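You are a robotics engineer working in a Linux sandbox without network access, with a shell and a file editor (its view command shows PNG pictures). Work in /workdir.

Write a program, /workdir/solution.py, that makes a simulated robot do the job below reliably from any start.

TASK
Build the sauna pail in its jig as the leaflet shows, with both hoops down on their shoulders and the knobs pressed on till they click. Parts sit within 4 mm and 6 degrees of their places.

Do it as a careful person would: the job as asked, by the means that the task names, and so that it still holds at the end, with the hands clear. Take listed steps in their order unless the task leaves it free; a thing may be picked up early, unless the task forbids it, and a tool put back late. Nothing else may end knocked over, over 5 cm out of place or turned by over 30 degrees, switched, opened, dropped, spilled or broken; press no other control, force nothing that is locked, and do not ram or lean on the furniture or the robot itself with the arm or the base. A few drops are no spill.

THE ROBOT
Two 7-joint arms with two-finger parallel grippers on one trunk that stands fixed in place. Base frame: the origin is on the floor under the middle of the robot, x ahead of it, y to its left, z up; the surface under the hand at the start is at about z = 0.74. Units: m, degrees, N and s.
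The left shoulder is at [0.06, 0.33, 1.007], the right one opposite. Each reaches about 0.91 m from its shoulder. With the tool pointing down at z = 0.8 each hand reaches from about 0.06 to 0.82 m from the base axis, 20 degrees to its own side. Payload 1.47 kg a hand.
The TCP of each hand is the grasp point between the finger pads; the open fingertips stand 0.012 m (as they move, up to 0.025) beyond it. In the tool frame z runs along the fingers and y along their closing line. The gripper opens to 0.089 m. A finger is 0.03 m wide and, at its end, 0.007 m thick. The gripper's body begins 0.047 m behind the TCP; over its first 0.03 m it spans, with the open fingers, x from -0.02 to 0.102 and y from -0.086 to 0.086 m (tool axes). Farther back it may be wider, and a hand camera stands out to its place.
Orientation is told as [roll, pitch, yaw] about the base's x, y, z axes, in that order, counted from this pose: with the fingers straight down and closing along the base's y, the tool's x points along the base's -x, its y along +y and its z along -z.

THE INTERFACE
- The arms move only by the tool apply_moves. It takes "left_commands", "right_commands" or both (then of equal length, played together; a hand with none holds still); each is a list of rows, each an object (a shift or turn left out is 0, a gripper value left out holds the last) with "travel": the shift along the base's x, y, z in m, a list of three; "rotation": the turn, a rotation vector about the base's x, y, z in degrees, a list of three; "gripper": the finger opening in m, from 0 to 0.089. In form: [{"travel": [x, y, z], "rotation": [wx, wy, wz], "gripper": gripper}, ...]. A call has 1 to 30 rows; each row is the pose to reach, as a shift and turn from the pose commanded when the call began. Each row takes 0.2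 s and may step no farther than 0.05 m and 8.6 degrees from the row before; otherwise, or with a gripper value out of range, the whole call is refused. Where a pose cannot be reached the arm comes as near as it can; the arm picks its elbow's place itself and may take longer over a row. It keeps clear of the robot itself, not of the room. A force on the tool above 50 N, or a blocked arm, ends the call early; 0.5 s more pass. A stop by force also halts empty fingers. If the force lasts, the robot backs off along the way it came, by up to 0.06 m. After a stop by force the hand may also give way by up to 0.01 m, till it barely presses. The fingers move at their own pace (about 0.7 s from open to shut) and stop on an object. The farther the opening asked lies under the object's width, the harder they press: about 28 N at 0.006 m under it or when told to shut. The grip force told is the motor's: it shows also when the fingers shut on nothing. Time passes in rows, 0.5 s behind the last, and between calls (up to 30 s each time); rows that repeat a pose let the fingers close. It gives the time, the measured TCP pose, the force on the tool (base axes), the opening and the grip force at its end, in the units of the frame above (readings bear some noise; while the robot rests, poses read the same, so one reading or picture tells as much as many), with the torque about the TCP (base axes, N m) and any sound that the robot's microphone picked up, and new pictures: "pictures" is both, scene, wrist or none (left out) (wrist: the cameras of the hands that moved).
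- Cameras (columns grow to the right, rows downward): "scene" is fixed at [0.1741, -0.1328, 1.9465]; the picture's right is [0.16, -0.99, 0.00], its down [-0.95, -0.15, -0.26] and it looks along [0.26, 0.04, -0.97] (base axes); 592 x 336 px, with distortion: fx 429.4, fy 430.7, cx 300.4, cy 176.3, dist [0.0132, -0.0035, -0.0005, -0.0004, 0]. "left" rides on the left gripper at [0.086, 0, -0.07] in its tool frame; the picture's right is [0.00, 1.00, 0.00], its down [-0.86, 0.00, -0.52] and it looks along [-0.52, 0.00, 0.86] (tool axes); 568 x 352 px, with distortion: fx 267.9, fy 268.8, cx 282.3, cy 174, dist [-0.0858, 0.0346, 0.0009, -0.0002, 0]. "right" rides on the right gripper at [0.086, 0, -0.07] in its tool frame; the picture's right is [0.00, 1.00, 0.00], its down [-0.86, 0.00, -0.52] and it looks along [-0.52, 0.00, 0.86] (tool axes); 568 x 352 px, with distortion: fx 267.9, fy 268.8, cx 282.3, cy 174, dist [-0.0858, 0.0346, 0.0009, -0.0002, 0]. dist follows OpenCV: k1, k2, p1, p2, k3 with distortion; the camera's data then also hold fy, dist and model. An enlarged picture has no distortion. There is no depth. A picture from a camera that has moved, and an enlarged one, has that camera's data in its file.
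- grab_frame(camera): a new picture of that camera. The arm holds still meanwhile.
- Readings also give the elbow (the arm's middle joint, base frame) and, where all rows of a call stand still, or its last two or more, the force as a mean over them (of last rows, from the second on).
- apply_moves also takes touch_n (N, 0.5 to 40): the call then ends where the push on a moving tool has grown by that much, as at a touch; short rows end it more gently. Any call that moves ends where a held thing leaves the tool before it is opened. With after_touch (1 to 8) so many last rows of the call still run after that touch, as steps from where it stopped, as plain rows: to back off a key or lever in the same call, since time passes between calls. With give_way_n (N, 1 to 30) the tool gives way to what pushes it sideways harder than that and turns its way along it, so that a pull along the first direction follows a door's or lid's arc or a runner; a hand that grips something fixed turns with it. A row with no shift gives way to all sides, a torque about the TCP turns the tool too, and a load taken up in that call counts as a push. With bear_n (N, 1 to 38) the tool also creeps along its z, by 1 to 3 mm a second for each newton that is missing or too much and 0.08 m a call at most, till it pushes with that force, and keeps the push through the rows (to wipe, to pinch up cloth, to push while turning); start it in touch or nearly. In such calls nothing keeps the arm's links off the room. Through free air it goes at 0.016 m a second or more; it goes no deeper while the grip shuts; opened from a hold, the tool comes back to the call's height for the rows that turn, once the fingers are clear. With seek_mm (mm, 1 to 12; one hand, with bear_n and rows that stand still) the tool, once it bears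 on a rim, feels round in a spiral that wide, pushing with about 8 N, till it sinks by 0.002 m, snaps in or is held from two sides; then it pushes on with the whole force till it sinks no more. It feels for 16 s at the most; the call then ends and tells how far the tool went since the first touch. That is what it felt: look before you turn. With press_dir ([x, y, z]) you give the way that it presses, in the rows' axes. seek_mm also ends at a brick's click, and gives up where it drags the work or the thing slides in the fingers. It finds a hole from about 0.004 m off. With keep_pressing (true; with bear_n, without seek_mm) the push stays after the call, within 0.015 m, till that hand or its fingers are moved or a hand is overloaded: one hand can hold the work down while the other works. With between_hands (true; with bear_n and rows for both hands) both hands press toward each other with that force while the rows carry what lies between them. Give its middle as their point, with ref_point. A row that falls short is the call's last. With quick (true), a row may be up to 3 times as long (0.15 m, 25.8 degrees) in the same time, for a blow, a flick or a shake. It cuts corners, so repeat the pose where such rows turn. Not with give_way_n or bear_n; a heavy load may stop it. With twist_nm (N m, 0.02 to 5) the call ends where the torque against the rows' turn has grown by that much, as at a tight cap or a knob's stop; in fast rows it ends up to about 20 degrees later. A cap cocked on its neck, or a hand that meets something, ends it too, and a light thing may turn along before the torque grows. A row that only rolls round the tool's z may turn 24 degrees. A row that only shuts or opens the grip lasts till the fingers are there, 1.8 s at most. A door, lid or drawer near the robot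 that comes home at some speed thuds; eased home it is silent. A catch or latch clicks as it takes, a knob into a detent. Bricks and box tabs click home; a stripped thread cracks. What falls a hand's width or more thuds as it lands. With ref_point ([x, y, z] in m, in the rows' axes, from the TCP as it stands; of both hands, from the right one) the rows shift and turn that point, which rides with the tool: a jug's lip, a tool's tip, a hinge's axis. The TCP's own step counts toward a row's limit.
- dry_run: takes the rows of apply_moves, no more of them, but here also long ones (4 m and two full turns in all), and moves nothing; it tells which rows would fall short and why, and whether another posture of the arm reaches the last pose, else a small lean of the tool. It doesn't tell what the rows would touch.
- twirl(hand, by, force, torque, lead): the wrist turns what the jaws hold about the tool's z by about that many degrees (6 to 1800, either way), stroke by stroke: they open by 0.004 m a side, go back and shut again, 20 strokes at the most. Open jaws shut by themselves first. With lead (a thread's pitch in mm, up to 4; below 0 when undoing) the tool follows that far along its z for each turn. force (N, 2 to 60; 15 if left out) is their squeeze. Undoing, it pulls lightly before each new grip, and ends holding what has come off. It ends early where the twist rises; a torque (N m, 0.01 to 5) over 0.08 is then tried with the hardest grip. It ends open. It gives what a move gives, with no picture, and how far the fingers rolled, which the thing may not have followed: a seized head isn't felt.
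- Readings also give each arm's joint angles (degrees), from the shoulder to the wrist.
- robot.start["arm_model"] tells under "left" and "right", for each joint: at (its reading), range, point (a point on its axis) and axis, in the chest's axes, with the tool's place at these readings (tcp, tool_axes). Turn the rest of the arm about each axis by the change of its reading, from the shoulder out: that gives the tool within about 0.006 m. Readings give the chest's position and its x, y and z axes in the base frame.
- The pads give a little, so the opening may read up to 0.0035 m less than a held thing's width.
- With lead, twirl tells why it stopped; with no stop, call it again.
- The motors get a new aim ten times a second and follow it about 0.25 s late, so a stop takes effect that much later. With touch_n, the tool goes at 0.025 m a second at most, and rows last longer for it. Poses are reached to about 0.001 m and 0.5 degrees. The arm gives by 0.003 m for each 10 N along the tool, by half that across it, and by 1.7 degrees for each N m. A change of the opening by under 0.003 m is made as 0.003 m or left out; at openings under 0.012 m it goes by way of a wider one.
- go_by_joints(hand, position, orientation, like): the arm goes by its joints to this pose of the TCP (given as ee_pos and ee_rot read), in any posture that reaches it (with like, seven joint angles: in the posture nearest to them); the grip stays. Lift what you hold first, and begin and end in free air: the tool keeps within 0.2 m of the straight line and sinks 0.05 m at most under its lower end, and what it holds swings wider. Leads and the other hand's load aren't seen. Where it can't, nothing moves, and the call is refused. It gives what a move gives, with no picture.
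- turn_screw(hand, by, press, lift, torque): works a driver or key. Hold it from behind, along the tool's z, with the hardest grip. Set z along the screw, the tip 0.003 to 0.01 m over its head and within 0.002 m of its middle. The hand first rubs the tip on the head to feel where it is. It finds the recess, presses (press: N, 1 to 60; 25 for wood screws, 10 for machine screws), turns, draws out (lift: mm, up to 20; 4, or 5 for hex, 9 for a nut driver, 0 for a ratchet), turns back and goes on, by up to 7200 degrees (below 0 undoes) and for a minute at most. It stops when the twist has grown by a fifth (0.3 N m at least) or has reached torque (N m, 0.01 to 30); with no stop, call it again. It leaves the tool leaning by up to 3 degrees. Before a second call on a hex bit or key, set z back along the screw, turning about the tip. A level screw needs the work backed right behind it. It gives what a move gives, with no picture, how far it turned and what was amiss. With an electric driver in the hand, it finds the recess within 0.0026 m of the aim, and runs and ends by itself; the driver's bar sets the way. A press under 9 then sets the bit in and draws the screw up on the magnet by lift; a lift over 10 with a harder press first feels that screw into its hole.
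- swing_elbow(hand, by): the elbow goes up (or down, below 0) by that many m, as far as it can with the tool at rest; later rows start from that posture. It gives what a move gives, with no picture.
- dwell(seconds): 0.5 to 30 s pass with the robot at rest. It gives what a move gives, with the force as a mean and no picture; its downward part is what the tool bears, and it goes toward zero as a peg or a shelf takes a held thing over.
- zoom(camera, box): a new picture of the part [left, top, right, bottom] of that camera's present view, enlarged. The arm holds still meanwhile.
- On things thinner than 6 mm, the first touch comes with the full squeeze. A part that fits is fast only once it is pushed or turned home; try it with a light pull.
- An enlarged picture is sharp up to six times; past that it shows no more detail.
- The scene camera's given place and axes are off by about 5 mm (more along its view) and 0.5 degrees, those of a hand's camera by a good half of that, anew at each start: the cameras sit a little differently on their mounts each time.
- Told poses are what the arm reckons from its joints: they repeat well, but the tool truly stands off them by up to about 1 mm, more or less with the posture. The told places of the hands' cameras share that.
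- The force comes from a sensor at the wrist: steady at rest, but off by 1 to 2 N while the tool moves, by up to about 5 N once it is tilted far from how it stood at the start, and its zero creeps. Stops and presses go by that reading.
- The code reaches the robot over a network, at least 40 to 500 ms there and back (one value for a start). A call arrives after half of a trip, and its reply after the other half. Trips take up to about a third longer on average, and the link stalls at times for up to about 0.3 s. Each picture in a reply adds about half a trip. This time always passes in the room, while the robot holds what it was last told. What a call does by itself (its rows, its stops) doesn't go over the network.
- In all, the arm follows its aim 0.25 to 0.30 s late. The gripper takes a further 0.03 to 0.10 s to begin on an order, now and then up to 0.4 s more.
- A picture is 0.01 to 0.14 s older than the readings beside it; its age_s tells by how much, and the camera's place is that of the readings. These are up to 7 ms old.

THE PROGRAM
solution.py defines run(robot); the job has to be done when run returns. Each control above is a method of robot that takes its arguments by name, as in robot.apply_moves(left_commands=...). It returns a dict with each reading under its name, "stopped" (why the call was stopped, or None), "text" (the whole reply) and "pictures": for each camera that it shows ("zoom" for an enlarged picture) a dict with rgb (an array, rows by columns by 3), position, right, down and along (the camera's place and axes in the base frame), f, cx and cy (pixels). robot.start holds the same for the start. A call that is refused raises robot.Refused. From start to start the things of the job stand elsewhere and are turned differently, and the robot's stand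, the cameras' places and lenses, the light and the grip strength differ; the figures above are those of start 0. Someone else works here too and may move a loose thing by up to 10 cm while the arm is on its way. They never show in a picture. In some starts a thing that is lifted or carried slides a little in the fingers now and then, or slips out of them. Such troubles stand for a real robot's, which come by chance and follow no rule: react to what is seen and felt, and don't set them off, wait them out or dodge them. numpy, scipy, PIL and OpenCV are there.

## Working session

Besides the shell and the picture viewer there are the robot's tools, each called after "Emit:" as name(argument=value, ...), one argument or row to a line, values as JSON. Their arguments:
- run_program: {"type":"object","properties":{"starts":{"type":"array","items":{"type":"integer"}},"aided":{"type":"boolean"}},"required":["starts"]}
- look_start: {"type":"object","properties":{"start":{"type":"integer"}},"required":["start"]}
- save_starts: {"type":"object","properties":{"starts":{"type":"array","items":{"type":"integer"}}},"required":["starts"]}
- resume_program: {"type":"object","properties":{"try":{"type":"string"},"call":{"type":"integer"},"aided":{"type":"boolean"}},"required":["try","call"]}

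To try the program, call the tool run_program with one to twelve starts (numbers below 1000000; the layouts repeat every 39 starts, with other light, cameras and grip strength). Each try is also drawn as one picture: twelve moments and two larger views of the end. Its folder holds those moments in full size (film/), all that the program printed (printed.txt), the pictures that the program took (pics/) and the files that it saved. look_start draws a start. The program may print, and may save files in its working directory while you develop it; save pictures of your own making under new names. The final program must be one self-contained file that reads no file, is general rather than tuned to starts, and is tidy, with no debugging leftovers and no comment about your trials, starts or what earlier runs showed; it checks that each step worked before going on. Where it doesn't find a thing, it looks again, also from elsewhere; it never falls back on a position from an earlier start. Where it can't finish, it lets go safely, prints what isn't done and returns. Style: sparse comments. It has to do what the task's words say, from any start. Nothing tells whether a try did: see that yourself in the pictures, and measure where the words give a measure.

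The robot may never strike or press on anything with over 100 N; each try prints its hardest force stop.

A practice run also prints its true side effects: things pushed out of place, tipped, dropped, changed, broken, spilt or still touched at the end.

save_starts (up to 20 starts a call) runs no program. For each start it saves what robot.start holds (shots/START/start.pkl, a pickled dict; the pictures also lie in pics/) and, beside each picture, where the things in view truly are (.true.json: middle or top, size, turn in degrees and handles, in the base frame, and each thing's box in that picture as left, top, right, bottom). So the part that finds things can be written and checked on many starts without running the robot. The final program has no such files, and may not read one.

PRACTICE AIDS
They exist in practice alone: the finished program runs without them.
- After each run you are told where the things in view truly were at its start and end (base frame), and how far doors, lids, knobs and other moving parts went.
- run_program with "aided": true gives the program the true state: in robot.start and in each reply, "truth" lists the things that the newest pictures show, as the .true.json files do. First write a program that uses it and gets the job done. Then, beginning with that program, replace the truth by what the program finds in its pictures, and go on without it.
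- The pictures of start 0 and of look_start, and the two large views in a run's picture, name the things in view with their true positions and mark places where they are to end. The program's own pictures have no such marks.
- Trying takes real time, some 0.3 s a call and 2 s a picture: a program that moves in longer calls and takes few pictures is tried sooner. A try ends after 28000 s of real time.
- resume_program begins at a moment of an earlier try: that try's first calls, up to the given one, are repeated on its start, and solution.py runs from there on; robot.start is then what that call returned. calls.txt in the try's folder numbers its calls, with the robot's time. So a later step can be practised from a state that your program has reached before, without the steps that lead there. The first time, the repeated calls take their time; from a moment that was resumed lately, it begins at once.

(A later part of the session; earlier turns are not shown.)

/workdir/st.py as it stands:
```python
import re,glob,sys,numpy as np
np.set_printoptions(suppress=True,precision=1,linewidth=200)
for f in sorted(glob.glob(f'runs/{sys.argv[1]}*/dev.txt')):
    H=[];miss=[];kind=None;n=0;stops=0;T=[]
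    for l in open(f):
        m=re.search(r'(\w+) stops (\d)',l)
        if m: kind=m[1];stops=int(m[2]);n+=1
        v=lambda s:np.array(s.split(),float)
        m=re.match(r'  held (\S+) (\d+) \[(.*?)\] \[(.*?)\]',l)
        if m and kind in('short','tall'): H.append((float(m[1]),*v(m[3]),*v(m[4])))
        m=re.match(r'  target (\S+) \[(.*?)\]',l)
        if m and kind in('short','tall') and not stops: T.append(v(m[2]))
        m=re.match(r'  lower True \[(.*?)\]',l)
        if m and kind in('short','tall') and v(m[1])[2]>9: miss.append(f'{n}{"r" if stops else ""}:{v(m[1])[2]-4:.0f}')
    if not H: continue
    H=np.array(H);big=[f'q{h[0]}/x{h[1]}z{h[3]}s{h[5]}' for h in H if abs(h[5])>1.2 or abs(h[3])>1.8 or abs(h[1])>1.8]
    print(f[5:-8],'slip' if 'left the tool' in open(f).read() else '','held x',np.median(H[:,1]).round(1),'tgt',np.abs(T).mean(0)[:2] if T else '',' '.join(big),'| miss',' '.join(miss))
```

Emit:
run_program(
  starts=[261,266,267,270,272,247,250],
  aided=true,
)

```text
start 261: the program ran to its end; ended at 1847 s after 1064 calls; force stops 0; side effects: none; picture: runs/030_start261/film.png
truly, at the start (base frame, m): tall brown stave middle [0.667, -0.32, 0.776], turned 131.0 degrees; short pale stave middle [0.411, -0.28, 0.802], turned 23.0 degrees; short pale stave middle [0.742, -0.34, 0.783], turned -170.0 degrees; short pale stave middle [0.702, -0.295, 0.802], turned -170.0 degrees; short pale stave middle [0.374, -0.218, 0.802], turned 20.0 degrees; short pale stave middle [0.424, -0.421, 0.802], turned -143.0 degrees; short pale stave middle [0.466, -0.069, 0.802], turned 169.0 degrees; tall brown stave middle [0.623, -0.075, 0.839], turned 129.0 degrees; short pale stave middle [0.528, -0.298, 0.802], turned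 -95.0 degrees; short pale stave middle [0.373, 0.195, 0.802], turned -100.0 degrees; short pale stave middle [0.376, 0.244, 0.802], turned -3.0 degrees; short pale stave middle [0.355, -0.114, 0.802], turned 91.0 degrees; short pale stave middle [0.372, 0.069, 0.802], turned 175.0 degrees; short pale stave middle [0.675, -0.138, 0.802], turned -43.0 degrees; wide copper hoop middle [0.576, 0.233, 0.748], turned 70.0 degrees; narrow copper hoop middle [0.475, -0.639, 0.748], turned -133.0 degrees
truly, at the end (base frame, m): tall brown stave middle [0.53, -0.256, 0.849], turned -90.0 degrees; short pale stave middle [0.497, -0.112, 0.812], turned 115.0 degrees; short pale stave middle [0.456, -0.197, 0.812], turned -167.0 degrees; short pale stave middle [0.498, -0.249, 0.812], turned -115.0 degrees; short pale stave middle [0.471, -0.133, 0.812], turned 142.0 degrees; short pale stave middle [0.563, -0.248, 0.812], turned -64.0 degrees; short pale stave middle [0.471, -0.228, 0.812], turned -141.0 degrees; tall brown stave middle [0.53, -0.105, 0.849], turned 90.0 degrees; short pale stave middle [0.456, -0.163, 0.812], turned 167.0 degrees; short pale stave middle [0.589, -0.133, 0.812], turned 39.0 degrees; short pale stave middle [0.563, -0.112, 0.812], turned 65.0 degrees; short pale stave middle [0.603, -0.163, 0.812], turned 13.0 degrees; short pale stave middle [0.589, -0.227, 0.812], turned -38.0 degrees; short pale stave middle [0.604, -0.197, 0.812], turned -12.0 degrees; wide copper hoop middle [0.53, -0.181, 0.788], turned 26.0 degrees; narrow copper hoop middle [0.53, -0.181, 0.854], turned 121.0 degrees
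[('a tall stave is gone.', 1), ('something has turned up.', 1)]
The pail is built.
clock 1846.5 cpu 139 MB 517

start 266: the program ran to its end; ended at 1374 s after 831 calls; force stops 0; side effects: none; picture: runs/030_start266/film.png
truly, at the start (base frame, m): tall brown stave middle [0.286, -0.348, 0.839], turned -89.0 degrees; short pale stave middle [0.607, -0.162, 0.802], turned 172.0 degrees; short pale stave middle [0.264, -0.432, 0.802], turned 53.0 degrees; short pale stave middle [0.563, -0.101, 0.802], turned -94.0 degrees; short pale stave middle [0.379, -0.235, 0.802], turned -168.0 degrees; short pale stave middle [0.465, -0.408, 0.761], turned 111.0 degrees; short pale stave middle [0.233, -0.14, 0.802], turned 154.0 degrees; tall brown stave middle [0.266, 0.19, 0.839], turned -167.0 degrees; short pale stave middle [0.594, -0.228, 0.802], turned 114.0 degrees; short pale stave middle [0.491, -0.045, 0.778], turned 30.0 degrees; short pale stave middle [0.264, -0.088, 0.802], turned 100.0 degrees; short pale stave middle [0.592, 0.045, 0.802], turned -1.0 degrees; short pale stave middle [0.227, 0.177, 0.802], turned 178.0 degrees; short pale stave middle [0.279, -0.235, 0.802], turned -150.0 degrees; wide copper hoop middle [0.491, 0.302, 0.748], turned 32.0 degrees; narrow copper hoop middle [0.494, -0.505, 0.748], turned -20.0 degrees
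truly, at the end (base frame, m): tall brown stave middle [0.43, -0.205, 0.849], turned -90.0 degrees; short pale stave middle [0.464, -0.062, 0.812], turned 63.0 degrees; short pale stave middle [0.398, -0.199, 0.812], turned -115.0 degrees; short pale stave middle [0.463, -0.198, 0.812], turned -64.0 degrees; short pale stave middle [0.399, -0.061, 0.812], turned 116.0 degrees; short pale stave middle [0.356, -0.147, 0.812], turned -167.0 degrees; short pale stave middle [0.372, -0.081, 0.812], turned 141.0 degrees; tall brown stave middle [0.431, -0.054, 0.849], turned 89.0 degrees; short pale stave middle [0.489, -0.178, 0.812], turned -38.0 degrees; short pale stave middle [0.503, -0.113, 0.812], turned 13.0 degrees; short pale stave middle [0.489, -0.083, 0.812], turned 38.0 degrees; short pale stave middle [0.503, -0.147, 0.812], turned -13.0 degrees; short pale stave middle [0.356, -0.113, 0.812], turned 167.0 degrees; short pale stave middle [0.372, -0.178, 0.812], turned -142.0 degrees; wide copper hoop middle [0.429, -0.13, 0.788], turned 80.0 degrees; narrow copper hoop middle [0.43, -0.13, 0.854], turned 92.0 degrees
[]
The pail is built.
clock 1374.1 cpu 72 MB 519

start 267: the program ran to its end; ended at 1587 s after 798 calls; force stops 0; side effects: none; picture: runs/030_start267/film.png
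truly, at the start (base frame, m): tall brown stave middle [0.599, -0.314, 0.839], turned -132.0 degrees; short pale stave middle [0.581, -0.132, 0.802], turned -55.0 degrees; short pale stave middle [0.298, -0.524, 0.802], turned 31.0 degrees; short pale stave middle [0.404, -0.198, 0.802], turned 67.0 degrees; short pale stave middle [0.548, -0.055, 0.802], turned 46.0 degrees; short pale stave middle [0.58, -0.379, 0.802], turned 20.0 degrees; short pale stave middle [0.507, -0.195, 0.802], turned -81.0 degrees; tall brown stave middle [0.679, 0.142, 0.756], turned -55.0 degrees; short pale stave middle [0.638, 0.203, 0.749], turned -108.0 degrees; short pale stave middle [0.604, 0.221, 0.802], turned -70.0 degrees; short pale stave middle [0.318, -0.032, 0.802], turned 39.0 degrees; short pale stave middle [0.293, -0.195, 0.802], turned -112.0 degrees; short pale stave middle [0.23, -0.019, 0.802], turned 174.0 degrees; short pale stave middle [0.349, 0.185, 0.802], turned -5.0 degrees; wide copper hoop middle [0.477, 0.28, 0.748], turned -91.0 degrees; narrow copper hoop middle [0.558, -0.497, 0.748], turned 179.0 degrees
truly, at the end (base frame, m): tall brown stave middle [0.43, -0.005, 0.849], turned 90.0 degrees; short pale stave middle [0.397, -0.148, 0.812], turned -115.0 degrees; short pale stave middle [0.489, -0.033, 0.812], turned 39.0 degrees; short pale stave middle [0.356, -0.064, 0.812], turned 167.0 degrees; short pale stave middle [0.503, -0.063, 0.812], turned 13.0 degrees; short pale stave middle [0.504, -0.097, 0.812], turned -12.0 degrees; short pale stave middle [0.371, -0.033, 0.812], turned 141.0 degrees; tall brown stave middle [0.429, -0.156, 0.849], turned -90.0 degrees; short pale stave middle [0.356, -0.097, 0.812], turned -167.0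 degrees; short pale stave middle [0.371, -0.127, 0.812], turned -141.0 degrees; short pale stave middle [0.463, -0.149, 0.812], turned -64.0 degrees; short pale stave middle [0.397, -0.012, 0.812], turned 116.0 degrees; short pale stave middle [0.463, -0.012, 0.812], turned 64.0 degrees; short pale stave middle [0.488, -0.128, 0.812], turned -38.0 degrees; wide copper hoop middle [0.43, -0.08, 0.788], turned 76.0 degrees; narrow copper hoop middle [0.43, -0.08, 0.854], turned 168.0 degrees
[]
The pail is built.
clock 1586.6 cpu 64 MB 519

start 270: the program ran to its end; ended at 1749 s after 877 calls; force stops 0; side effects: none; picture: runs/030_start270/film.png
truly, at the start (base frame, m): tall brown stave middle [0.623, -0.184, 0.839], turned 15.0 degrees; short pale stave middle [0.37, -0.512, 0.802], turned 80.0 degrees; short pale stave middle [0.595, 0.02, 0.749], turned 151.0 degrees; short pale stave middle [0.349, -0.456, 0.802], turned -150.0 degrees; short pale stave middle [0.697, -0.315, 0.802], turned -36.0 degrees; short pale stave middle [0.344, -0.001, 0.802], turned 155.0 degrees; short pale stave middle [0.358, -0.351, 0.802], turned 19.0 degrees; tall brown stave middle [0.666, -0.1, 0.839], turned -179.0 degrees; short pale stave middle [0.394, -0.078, 0.802], turned 179.0 degrees; short pale stave middle [0.661, 0.176, 0.802], turned 0.0 degrees; short pale stave middle [0.468, -0.191, 0.802], turned 64.0 degrees; short pale stave middle [0.687, -0.025, 0.802], turned -113.0 degrees; short pale stave middle [0.328, 0.06, 0.802], turned -66.0 degrees; short pale stave middle [0.608, 0.048, 0.802], turned -101.0 degrees; wide copper hoop middle [0.535, 0.248, 0.748], turned 1.0 degrees; narrow copper hoop middle [0.624, -0.442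, 0.748], turned 1.0 degrees
truly, at the end (base frame, m): tall brown stave middle [0.53, -0.156, 0.849], turned -89.0 degrees; short pale stave middle [0.603, -0.063, 0.812], turned 13.0 degrees; short pale stave middle [0.456, -0.096, 0.812], turned -167.0 degrees; short pale stave middle [0.471, -0.128, 0.812], turned -141.0 degrees; short pale stave middle [0.589, -0.127, 0.812], turned -38.0 degrees; short pale stave middle [0.562, -0.012, 0.812], turned 64.0 degrees; short pale stave middle [0.456, -0.062, 0.812], turned 167.0 degrees; tall brown stave middle [0.53, -0.004, 0.849], turned 90.0 degrees; short pale stave middle [0.498, -0.149, 0.812], turned -115.0 degrees; short pale stave middle [0.471, -0.032, 0.812], turned 141.0 degrees; short pale stave middle [0.563, -0.149, 0.812], turned -64.0 degrees; short pale stave middle [0.604, -0.097, 0.812], turned -13.0 degrees; short pale stave middle [0.588, -0.033, 0.812], turned 39.0 degrees; short pale stave middle [0.497, -0.012, 0.812], turned 115.0 degrees; wide copper hoop middle [0.529, -0.08, 0.788], turned -140.0 degrees; narrow copper hoop middle [0.53, -0.08, 0.854], turned 88.0 degrees
[]
The pail is built.
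clock 1748.1 cpu 309 MB 518

start 272: the program ran to its end; ended at 1900 s after 1076 calls; force stops 0; side effects: none; picture: runs/030_start272/film.png
truly, at the start (base frame, m): tall brown stave middle [0.589, -0.064, 0.839], turned -147.0 degrees; short pale stave middle [0.611, -0.054, 0.757], turned 23.0 degrees; short pale stave middle [0.647, 0.068, 0.802], turned 35.0 degrees; short pale stave middle [0.278, -0.13, 0.802], turned -71.0 degrees; short pale stave middle [0.307, 0.044, 0.802], turned 157.0 degrees; short pale stave middle [0.306, -0.249, 0.802], turned 151.0 degrees; short pale stave middle [0.286, -0.007, 0.749], turned 0.0 degrees; tall brown stave middle [0.329, 0.116, 0.839], turned 19.0 degrees; short pale stave middle [0.323, 0.397, 0.802], turned -134.0 degrees; short pale stave middle [0.278, 0.113, 0.802], turned -38.0 degrees; short pale stave middle [0.66, -0.072, 0.802], turned -143.0 degrees; short pale stave middle [0.509, 0.137, 0.802], turned -106.0 degrees; short pale stave middle [0.31, 0.3, 0.802], turned 125.0 degrees; short pale stave middle [0.403, 0.259, 0.802], turned -33.0 degrees; wide copper hoop middle [0.697, 0.336, 0.748], turned -174.0 degrees; narrow copper hoop middle [0.457, -0.423, 0.748], turned -2.0 degrees
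truly, at the end (base frame, m): tall brown stave middle [0.481, -0.055, 0.849], turned -89.0 degrees; short pale stave middle [0.406, 0.039, 0.812], turned 167.0 degrees; short pale stave middle [0.422, 0.069, 0.812], turned 141.0 degrees; short pale stave middle [0.421, -0.027, 0.812], turned -141.0 degrees; short pale stave middle [0.539, 0.068, 0.812], turned 39.0 degrees; short pale stave middle [0.513, 0.089, 0.813], turned 64.0 degrees; short pale stave middle [0.406, 0.004, 0.812], turned -167.0 degrees; tall brown stave middle [0.481, 0.096, 0.85], turned 89.0 degrees; short pale stave middle [0.514, -0.048, 0.812], turned -64.0 degrees; short pale stave middle [0.553, 0.037, 0.812], turned 13.0 degrees; short pale stave middle [0.54, -0.026, 0.812], turned -38.0 degrees; short pale stave middle [0.448, 0.089, 0.812], turned 115.0 degrees; short pale stave middle [0.449, -0.048, 0.812], turned -116.0 degrees; short pale stave middle [0.554, 0.004, 0.812], turned -13.0 degrees; wide copper hoop middle [0.48, 0.02, 0.788], turned 140.0 degrees; narrow copper hoop middle [0.48, 0.02, 0.854], turned -131.0 degrees
[('a handle bar is gone.', 1), ('stopped in row 7 (left hand): the held thing ', 1), ('stopped in row 5 (right hand): the held thing', 1)]
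The pail is built.
clock 1899.3 cpu 145 MB 515

start 247: the program ran to its end; ended at 1720 s after 934 calls; force stops 0; side effects: none; picture: runs/030_start247/film.png
truly, at the start (base frame, m): tall brown stave middle [0.518, -0.492, 0.839], turned -168.0 degrees; short pale stave middle [0.449, -0.335, 0.802], turned -57.0 degrees; short pale stave middle [0.69, 0.001, 0.802], turned -12.0 degrees; short pale stave middle [0.381, -0.421, 0.802], turned 54.0 degrees; short pale stave middle [0.449, -0.42, 0.802], turned 144.0 degrees; short pale stave middle [0.572, -0.164, 0.779], turned -93.0 degrees; short pale stave middle [0.472, -0.535, 0.802], turned 162.0 degrees; tall brown stave middle [0.747, -0.035, 0.839], turned 40.0 degrees; short pale stave middle [0.435, -0.05, 0.802], turned 160.0 degrees; short pale stave middle [0.5, 0.253, 0.802], turned -8.0 degrees; short pale stave middle [0.428, 0.027, 0.802], turned -141.0 degrees; short pale stave middle [0.75, 0.047, 0.802], turned 4.0 degrees; short pale stave middle [0.421, -0.177, 0.802], turned -109.0 degrees; short pale stave middle [0.496, 0.019, 0.802], turned 98.0 degrees; wide copper hoop middle [0.74, 0.298, 0.748], turned 100.0 degrees; narrow copper hoop middle [0.731, -0.453, 0.748], turned 176.0 degrees
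truly, at the end (base frame, m): tall brown stave middle [0.58, -0.005, 0.849], turned 90.0 degrees; short pale stave middle [0.521, -0.128, 0.812], turned -142.0 degrees; short pale stave middle [0.506, -0.065, 0.812], turned 167.0 degrees; short pale stave middle [0.547, -0.149, 0.812], turned -116.0 degrees; short pale stave middle [0.639, -0.128, 0.812], turned -38.0 degrees; short pale stave middle [0.521, -0.034, 0.812], turned 141.0 degrees; short pale stave middle [0.654, -0.063, 0.812], turned 13.0 degrees; tall brown stave middle [0.579, -0.155, 0.849], turned -90.0 degrees; short pale stave middle [0.639, -0.033, 0.812], turned 38.0 degrees; short pale stave middle [0.613, -0.012, 0.813], turned 64.0 degrees; short pale stave middle [0.612, -0.149, 0.812], turned -65.0 degrees; short pale stave middle [0.506, -0.098, 0.812], turned -167.0 degrees; short pale stave middle [0.547, -0.013, 0.812], turned 116.0 degrees; short pale stave middle [0.654, -0.097, 0.812], turned -13.0 degrees; wide copper hoop middle [0.58, -0.08, 0.788], turned 91.0 degrees; narrow copper hoop middle [0.58, -0.08, 0.854], turned 60.0 degrees
[('a knob is gone.', 1)]
The pail is built.
clock 1719.0 cpu 78 MB 518

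start 250: the program ran to its end; ended at 1999 s after 1060 calls; force stops 0; side effects: none; picture: runs/030_start250/film.png
truly, at the start (base frame, m): tall brown stave middle [0.765, -0.093, 0.745], turned 74.0 degrees; short pale stave middle [0.571, -0.107, 0.802], turned -111.0 degrees; short pale stave middle [0.483, -0.073, 0.802], turned 84.0 degrees; short pale stave middle [0.646, -0.093, 0.802], turned 80.0 degrees; short pale stave middle [0.388, -0.317, 0.802], turned 108.0 degrees; short pale stave middle [0.386, -0.162, 0.802], turned -103.0 degrees; short pale stave middle [0.367, 0.112, 0.749], turned -75.0 degrees; tall brown stave middle [0.429, 0.244, 0.839], turned 81.0 degrees; short pale stave middle [0.416, 0.408, 0.802], turned 157.0 degrees; short pale stave middle [0.386, 0.026, 0.749], turned -5.0 degrees; short pale stave middle [0.733, -0.106, 0.749], turned 114.0 degrees; short pale stave middle [0.747, 0.089, 0.802], turned 41.0 degrees; short pale stave middle [0.532, 0.496, 0.749], turned -127.0 degrees; short pale stave middle [0.497, 0.133, 0.802], turned -11.0 degrees; wide copper hoop middle [0.617, 0.366, 0.748], turned 91.0 degrees; narrow copper hoop middle [0.708, -0.307, 0.748], turned 80.0 degrees
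truly, at the end (base frame, m): tall brown stave middle [0.58, -0.055, 0.849], turned -90.0 degrees; short pale stave middle [0.547, -0.048, 0.812], turned -116.0 degrees; short pale stave middle [0.639, 0.067, 0.812], turned 38.0 degrees; short pale stave middle [0.639, -0.027, 0.812], turned -38.0 degrees; short pale stave middle [0.653, 0.037, 0.812], turned 13.0 degrees; short pale stave middle [0.613, -0.048, 0.813], turned -64.0 degrees; short pale stave middle [0.506, 0.004, 0.812], turned -167.0 degrees; tall brown stave middle [0.58, 0.095, 0.849], turned 90.0 degrees; short pale stave middle [0.613, 0.088, 0.812], turned 64.0 degrees; short pale stave middle [0.507, 0.038, 0.812], turned 167.0 degrees; short pale stave middle [0.521, -0.027, 0.812], turned -141.0 degrees; short pale stave middle [0.548, 0.088, 0.812], turned 116.0 degrees; short pale stave middle [0.521, 0.068, 0.812], turned 141.0 degrees; short pale stave middle [0.653, 0.003, 0.812], turned -13.0 degrees; wide copper hoop middle [0.579, 0.02, 0.788], turned -174.0 degrees; narrow copper hoop middle [0.579, 0.02, 0.854], turned 82.0 degrees
[('a short stave is not where it seemed to be.', 1)]
The pail is built.
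clock 1998.5 cpu 135 MB 517
```

```bash
cd /workdir && cp -r src v/src_030 && python st.py 030; for s in 272 261 250 247; do echo == $s; grep -n -B4 -A3 "Looking again" runs/030_start$s/dev.txt | cut -c1-260; done; grep -c straighten runs/030*/dev.txt; grep -h "press wide\|press narrow\|drag\|in the way" runs/030*/dev.txt | cut -c1-200
```

```text
030_start247  held x -0.3 tgt [0.4 0.5]  | miss 
030_start250  held x -0.8 tgt [0.4 0.6] q0.62/x-3.3z3.9s0.3 q0.58/x-1.9z1.0s0.8 q0.54/x-2.0z1.1s0.1 | miss 
030_start261  held x -0.6 tgt [0.4 0.7]  | miss 
030_start266  held x -0.3 tgt [0.3 0.6] q0.5/x6.3z2.9s-3.4 | miss 
030_start267  held x -0.4 tgt [0.3 0.7] q0.52/x2.0z1.5s-1.1 | miss 
030_start270  held x -0.3 tgt [0.8 0.9] q0.48/x-0.8z-1.6s1.4 | miss 8:6
030_start272 slip held x -0.4 tgt [0.4 0.7] q0.6/x0.3z1.4s-1.9 q0.51/x-0.9z0.2s1.9 | miss 
== 272
7-  lower False [ 0.1 -0.9  0.1]
8-  lower True [ 0.2 -1.1  3.3]
9-  placed 0.6 [-0.   0.5  0.1] [-0.4 -0.2  0.3]
10-@117  tall stops 0 left [ 0.589 -0.064  0.839] tilt 0 tool 0 0 w 9 0.0 0.0 0.0 to [ 0.48  -0.049  0.75 ]
11:Looking again: a handle bar is gone.
12-@120 stock stock 1 built; missing [] [('short', [0.287, -0.007, 0.748], 88, 0.44, 1.72), ('short', [0.612, -0.054, 0.756], 90, 0.54, 2.84)]
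13-@170  tall stops 0 left [ 0.589 -0.064  0.839] tilt 0 tool 0 0 w 9 0.0 0.0 0.0 to [ 0.48  -0.049  0.75 ]
14-  pick 0.67 2.97 [0.0003 0.5169]
15-  grip 0.0096 [-0.01  0.51  0.63] [0.0007 0.1414]
16:Looking again: stopped in row 7 (left hand): the held thing left the tool; the commanded pose is now the measured one.
17-@188 stock stock 1 built; missing [] [('short', [0.612, -0.054, 0.756], 90, 0.6, 2.95), ('short', [0.287, -0.007, 0.748], 88, 0.44, 1.83), ('tall', [0.482, -0.027, 0.783], 82, 0.58, 2.96)]
18-@238  tall stops 1 right [ 0.482 -0.027  0.783] tilt 82 tool 28 53 w 36 0.3 0.8 8.9 to [ 0.684 -0.363  0.74 ]
19-  pick 0.65 3.01 [0.0013 2.7548]
--
127-  lower True [6.6 0.7 0.6]
128-@667  short stops 1 right [ 0.401 -0.26   0.749] tilt 88 tool 46 41 w 36 0.6 0.5 8.1 to [ 0.397 -0.264  0.74 ]
129-  pick 0.72 2.86 [0.0028 1.2539]
130-  grip 0.0353 [ 0.09  0.18 -0.43] [0.0003 0.4334]
131:Looking again: stopped in row 5 (right hand): the held thing left the tool; the commanded pose is now the measured one.
132-@682 stock stock 13 built; missing [] [('short', [0.399, -0.261, 0.749], 87, 0.37, 2.38)]
133-@733  short stops 1 right [ 0.399 -0.261  0.749] tilt 87 tool 45 41 w 36 0.6 0.5 8.1 to [ 0.397 -0.264  0.74 ]
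134-  pick 0.74 2.92 [0.0014 0.4327]
== 261
21-  grip 0.0351 [-1.19 -0.13  0.1 ] [0.0012 0.2782]
22-  held 0.74 0 [-0.9  0.2  0.8] [-0.2  0.7 -0.4]
23-  lower True [-0.7  0.4  6.4]
24-@185  tall stops 0 left [0.769 0.12  0.839] tilt 0 tool 20 20 w 9 0.1 0.5 1.5 to [ 0.53  -0.249  0.75 ]
25:Looking again: a tall stave is gone.
26-@189 stock stock 1 built; missing [] [('short', [0.507, 0.101, 0.748], 88, 0.58, 3.01), ('tall', [0.845, 0.197, 0.748], 88, 0.5, 2.97)]
27-@239  tall stops 2 left [0.845 0.197 0.748] tilt 88 tool 42 42 w 36 0.9 0.5 18.0 to [0.449 0.459 0.74 ]
28-  pick 0.59 3.04 [0.0004 0.3797]
29-  grip 0.0357 [ 0.38 -0.05  0.33] [0.0004 0.2077]
30-  lower True [ 5.3 -0.2  0.5]
31-@263  tall stops 1 left [0.449 0.36  0.749] tilt 88 tool 34 53 w 36 0.3 0.8 9.6 to [0.772 0.123 0.74 ]
32:Looking again: something has turned up.
33-@271 stock stock 1 built; missing [] [('short', [0.508, 0.101, 0.748], 88, 0.57, 3.01), ('tall', [0.448, 0.362, 0.749], 88, 0.47, 2.98)]
34-@321  tall stops 1 left [0.448 0.362 0.749] tilt 88 tool 34 53 w 36 0.3 0.8 9.6 to [0.772 0.123 0.74 ]
35-  pick 0.71 3.03 [0.0024 0.6603]
== 250
147-@693  short stops 2 right [0.376 0.083 0.748] tilt 95 tool 22 16 w 34 0.1 0.1 17.4 to [ 0.58  -0.502  0.758]
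148-  pick 0.38 0.76 [0.0073 3.5804]
149-@700  short stops 1 right [0.377 0.082 0.756] tilt 95 tool 45 55 w 36 0.7 0.9 9.4 to [ 0.576 -0.444  0.74 ]
150-  pick 0.28 -0.26 [0.0022 0.3897]
151:Looking again: a short stave is not where it seemed to be.
152-@707 stock stock 13 built; missing [] [('short', [0.367, 0.112, 0.748], 88, 0.46, 1.35)]
153-@758  short stops 1 left [0.367 0.112 0.748] tilt 88 tool 47 41 w 36 0.6 0.5 8.1 to [ 0.56  -0.306  0.74 ]
154-  pick 0.73 1.7 [0.0026 4.4306]
== 247
162-  lower False [-0.1  0.7  1. ]
163-  lower False [ 0.9 -0.8  3.9]
164-  placed 0.75 [ 0.6 -0.6 -0.2] [ 0.3  0.8 -0. ]
165-@772  knob stops 0 right [ 0.599 -0.348  0.749] tilt 0 tool 0 0 w 22 0.0 0.0 0.0 to [ 0.58  -0.011  0.939]
166:Looking again: a knob is gone.
167-@780 stock stock 17 built; missing [] []
168-@831  knob stops 0 right [ 0.547 -0.375  0.749] tilt 0 tool 0 0 w 22 0.0 0.0 0.0 to [ 0.58  -0.011  0.939]
169-  pick 0.72 2.49 [0.0017 3.8847]
runs/030_start247/dev.txt:2
runs/030_start250/dev.txt:0
runs/030_start261/dev.txt:2
runs/030_start266/dev.txt:2
runs/030_start267/dev.txt:0
runs/030_start270/dev.txt:1
runs/030_start272/dev.txt:2
@94  @94  drag short right [-0.029  0.026]
@127  @127  drag tall right [ 0.008 -0.071]
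@134  @134  drag tall right [-0.021 -0.045]
@85  @85  in the way of short [('tall', [0.67, -0.32, 0.78])]
@86  @86  in the way of short [('short', [0.69, -0.02, 0.8]), ('short', [0.61, 0.05, 0.8])]
@110  @110  in the way of short [('short', [0.61, 0.05, 0.8])]
@136  @136  drag short left [ 0.038 -0.003]
```

View /workdir/runs/030_start272/film.png

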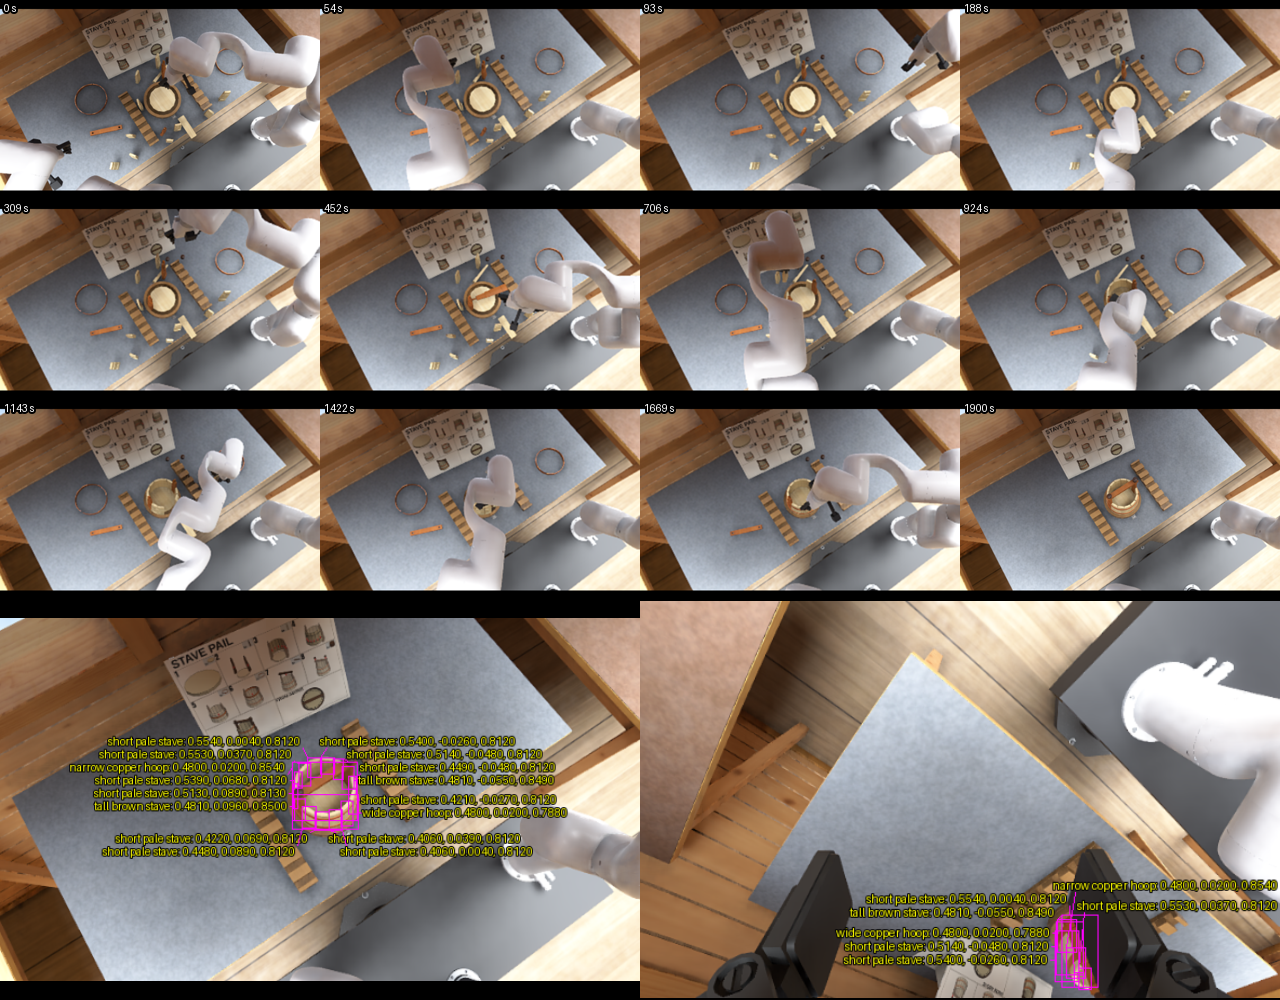

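```bash
cd /workdir && wc -l src/*.py && cat mk.sh && cat src/a_base.py
```

```text
   167 src/a_base.py
    99 src/b_solid.py
    77 src/c_parts.py
    51 src/c_tints.py
   259 src/d_view.py
   465 src/e_scene.py
   134 src/f_rig.py
   381 src/g_plan.py
   139 src/h_look.py
   251 src/i_hand.py
   359 src/j_job.py
  2382 total
cd /workdir; cat src/*.py dev.py $1 > solution.py; python -c "import solution"
"""Builds the stave pail in its jig: staves, two hoops, handle bar and knobs, in the leaflet's order."""
import contextlib
import copy
import functools
import itertools

import cv2
import numpy as np
from scipy import ndimage
from scipy.spatial import ConvexHull, cKDTree
from scipy.spatial.transform import Rotation

HANDS = ('left', 'right')
UP = np.array([0.0, 0.0, 1.0])
MM = 1e-3
TABLE = 0.74


class Mishap(Exception):
    """A step went wrong; the table needs a new look."""


# ---------------------------------------------------------------- poses

def unit(v):
    v = np.asarray(v, float)
    return v / np.maximum(np.linalg.norm(v, axis=-1, keepdims=True), 1e-12)


def turn(vector):
    """Rotation matrix of a rotation vector in degrees."""
    return cv2.Rodrigues(np.radians(np.asarray(vector, float)))[0]


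def rx(a):
    return turn([a, 0, 0])


def ry(a):
    return turn([0, a, 0])


def rz(a):
    return turn([0, 0, a])


def rotvec(R):
    return Rotation.from_matrix(R).as_rotvec(degrees=True)


def pose(p=(0, 0, 0), R=None):
    T = np.eye(4)
    T[:3, 3] = p
    if R is not None:
        T[:3, :3] = R
    return T


def inv(T):
    return pose(-T[:3, :3].T @ T[:3, 3], T[:3, :3].T)


def put(T, points):
    return np.asarray(points) @ T[:3, :3].T + T[:3, 3]


def shifted(T, d):
    return pose(T[:3, 3] + d, T[:3, :3])


def gap(A, B):
    """Distance and angle between two poses."""
    return np.linalg.norm(A[:3, 3] - B[:3, 3]), np.linalg.norm(rotvec(A[:3, :3] @ B[:3, :3].T))


def blend(A, B, s):
    w = rotvec(B[:3, :3] @ A[:3, :3].T)
    return pose(A[:3, 3] + s * (B[:3, 3] - A[:3, 3]), turn(s * w) @ A[:3, :3])


def heading(v):
    return np.degrees(np.arctan2(v[1], v[0]))


def wrap(a, period=360.0):
    return (a + period / 2) % period - period / 2


DOWN = np.diag([-1.0, 1.0, -1.0])
MOUNT = pose([0.086, 0, -0.07], ry(-31.2) @ rz(90))
REACH = 0.638       # shoulder to wrist


# ---------------------------------------------------------------- arm model

class Arm:
    """Forward and inverse kinematics, for many postures at once."""

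    def __init__(self, start, hand):
        m = start['arm_model'][hand]
        chest = pose(start['chest position'], np.array(start['chest axes']).T)
        self.at = np.array(m['at'])
        self.range = np.array(m['range'])
        self.point = put(chest, m['point'])
        self.axis = unit(np.array(m['axis']) @ chest[:3, :3].T)
        self.tool = chest @ pose(m['tcp'], Rotation.from_matrix(np.array(m['tool_axes']).T).as_matrix())
        self.cross = np.array([np.cross(np.eye(3), a) for a in self.axis])
        self.sign = np.sign(self.axis[0, 2])

    def forward(self, q):
        q = np.radians(np.atleast_2d(q) - self.at)
        n = len(q)
        R, t = np.tile(np.eye(3), (n, 1, 1)), np.zeros((n, 3))
        points, axes = np.empty((n, 7, 3)), np.empty((n, 7, 3))
        for j, K in enumerate(self.cross):
            points[:, j], axes[:, j] = R @ self.point[j] + t, R @ self.axis[j]
            R = R @ (np.eye(3) + np.sin(q[:, j, None, None]) * K + (1 - np.cos(q[:, j, None, None])) * (K @ K))
            t = points[:, j] - R @ self.point[j]
        T = np.tile(np.eye(4), (n, 1, 1))
        T[:, :3, :3], T[:, :3, 3] = R @ self.tool[:3, :3], R @ self.tool[:3, 3] + t
        return T, points, axes

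    def inverse(self, goals, q):
        """Postures near q for these tool poses, and which were reached. The third joint stays."""
        goals = np.reshape(goals, (-1, 4, 4))
        q = np.array(np.broadcast_to(q, (len(goals), 7)), float)
        weight = np.array([1, 1, 0, 1, 1, 1, 1.0])
        for _ in range(25):
            T, points, axes = self.forward(q)
            w = Rotation.from_matrix(goals[:, :3, :3] @ T[:, :3, :3].transpose(0, 2, 1)).as_rotvec()
            error = np.c_[goals[:, :3, 3] - T[:, :3, 3], 0.3 * w]
            miss = np.linalg.norm(error, axis=1)
            if miss.max() < 1e-4:
                break
            J = np.concatenate([np.cross(axes, T[:, None, :3, 3] - points), 0.3 * axes], 2) * weight[:, None]
            dq = (J @ np.linalg.solve(J.transpose(0, 2, 1) @ J + 1e-4 * np.eye(6), error[..., None]))[..., 0] * weight
            q += np.degrees(dq * np.minimum(1, 0.5 / (np.abs(dq).max(1, keepdims=True) + 1e-9)))
            q[:, [1, 3]] = np.clip(q[:, [1, 3]], self.range[[1, 3], 0], self.range[[1, 3], 1])
        return q, miss < 1e-3

    def slack(self, q):
        return np.minimum(q - self.range[:, 0], self.range[:, 1] - q).min(-1)

    def stretch(self, T):
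        """How far the wrist is from the shoulder in this tool pose."""
        x, y, z = (T[:3, 3] - self.point[0]) @ T[:3, :3]
        return np.hypot(z - 0.247, np.hypot(x, y) - 0.076)

    def eased(self, T, pivot=None):
        """The tool pose, leaning toward the shoulder about a pivot as far as the reach demands."""
        pivot = T[:3, 3] if pivot is None else pivot
        axis = unit(np.cross(UP, self.point[0] - pivot))
        leans = (pose(pivot, turn(lean * axis)) @ shifted(T, -pivot) for lean in np.arange(0, 45, 0.5))
        return next((lean for lean in leans if self.stretch(lean) < REACH), T)

    def postures(self, goals):
        """Elbow-up postures for these tool poses, and which of them are possible."""
        goals = np.reshape(goals, (-1, 4, 4))
        wrist = goals[:, :3, 3] - 0.25 * goals[:, :3, 2] - self.point[0]
        q = np.tile([0, 0, 0, 100, 0, 80, 0.0], (len(goals), 1))
        q[:, 0] = self.sign * np.degrees(np.arctan2(wrist[:, 1], wrist[:, 0]))
        T, _, axes = self.forward(q)
        w = Rotation.from_matrix(goals[:, :3, :3] @ T[:, :3, :3].transpose(0, 2, 1)).as_rotvec(degrees=True)
        q[:, 6] = (w * axes[:, 6]).sum(1)
        q, ok = self.inverse(goals, q)
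        q[:, [0, 4, 6]] = wrap(q[:, [0, 4, 6]])
        return q, ok & (self.slack(q) > 4)
```

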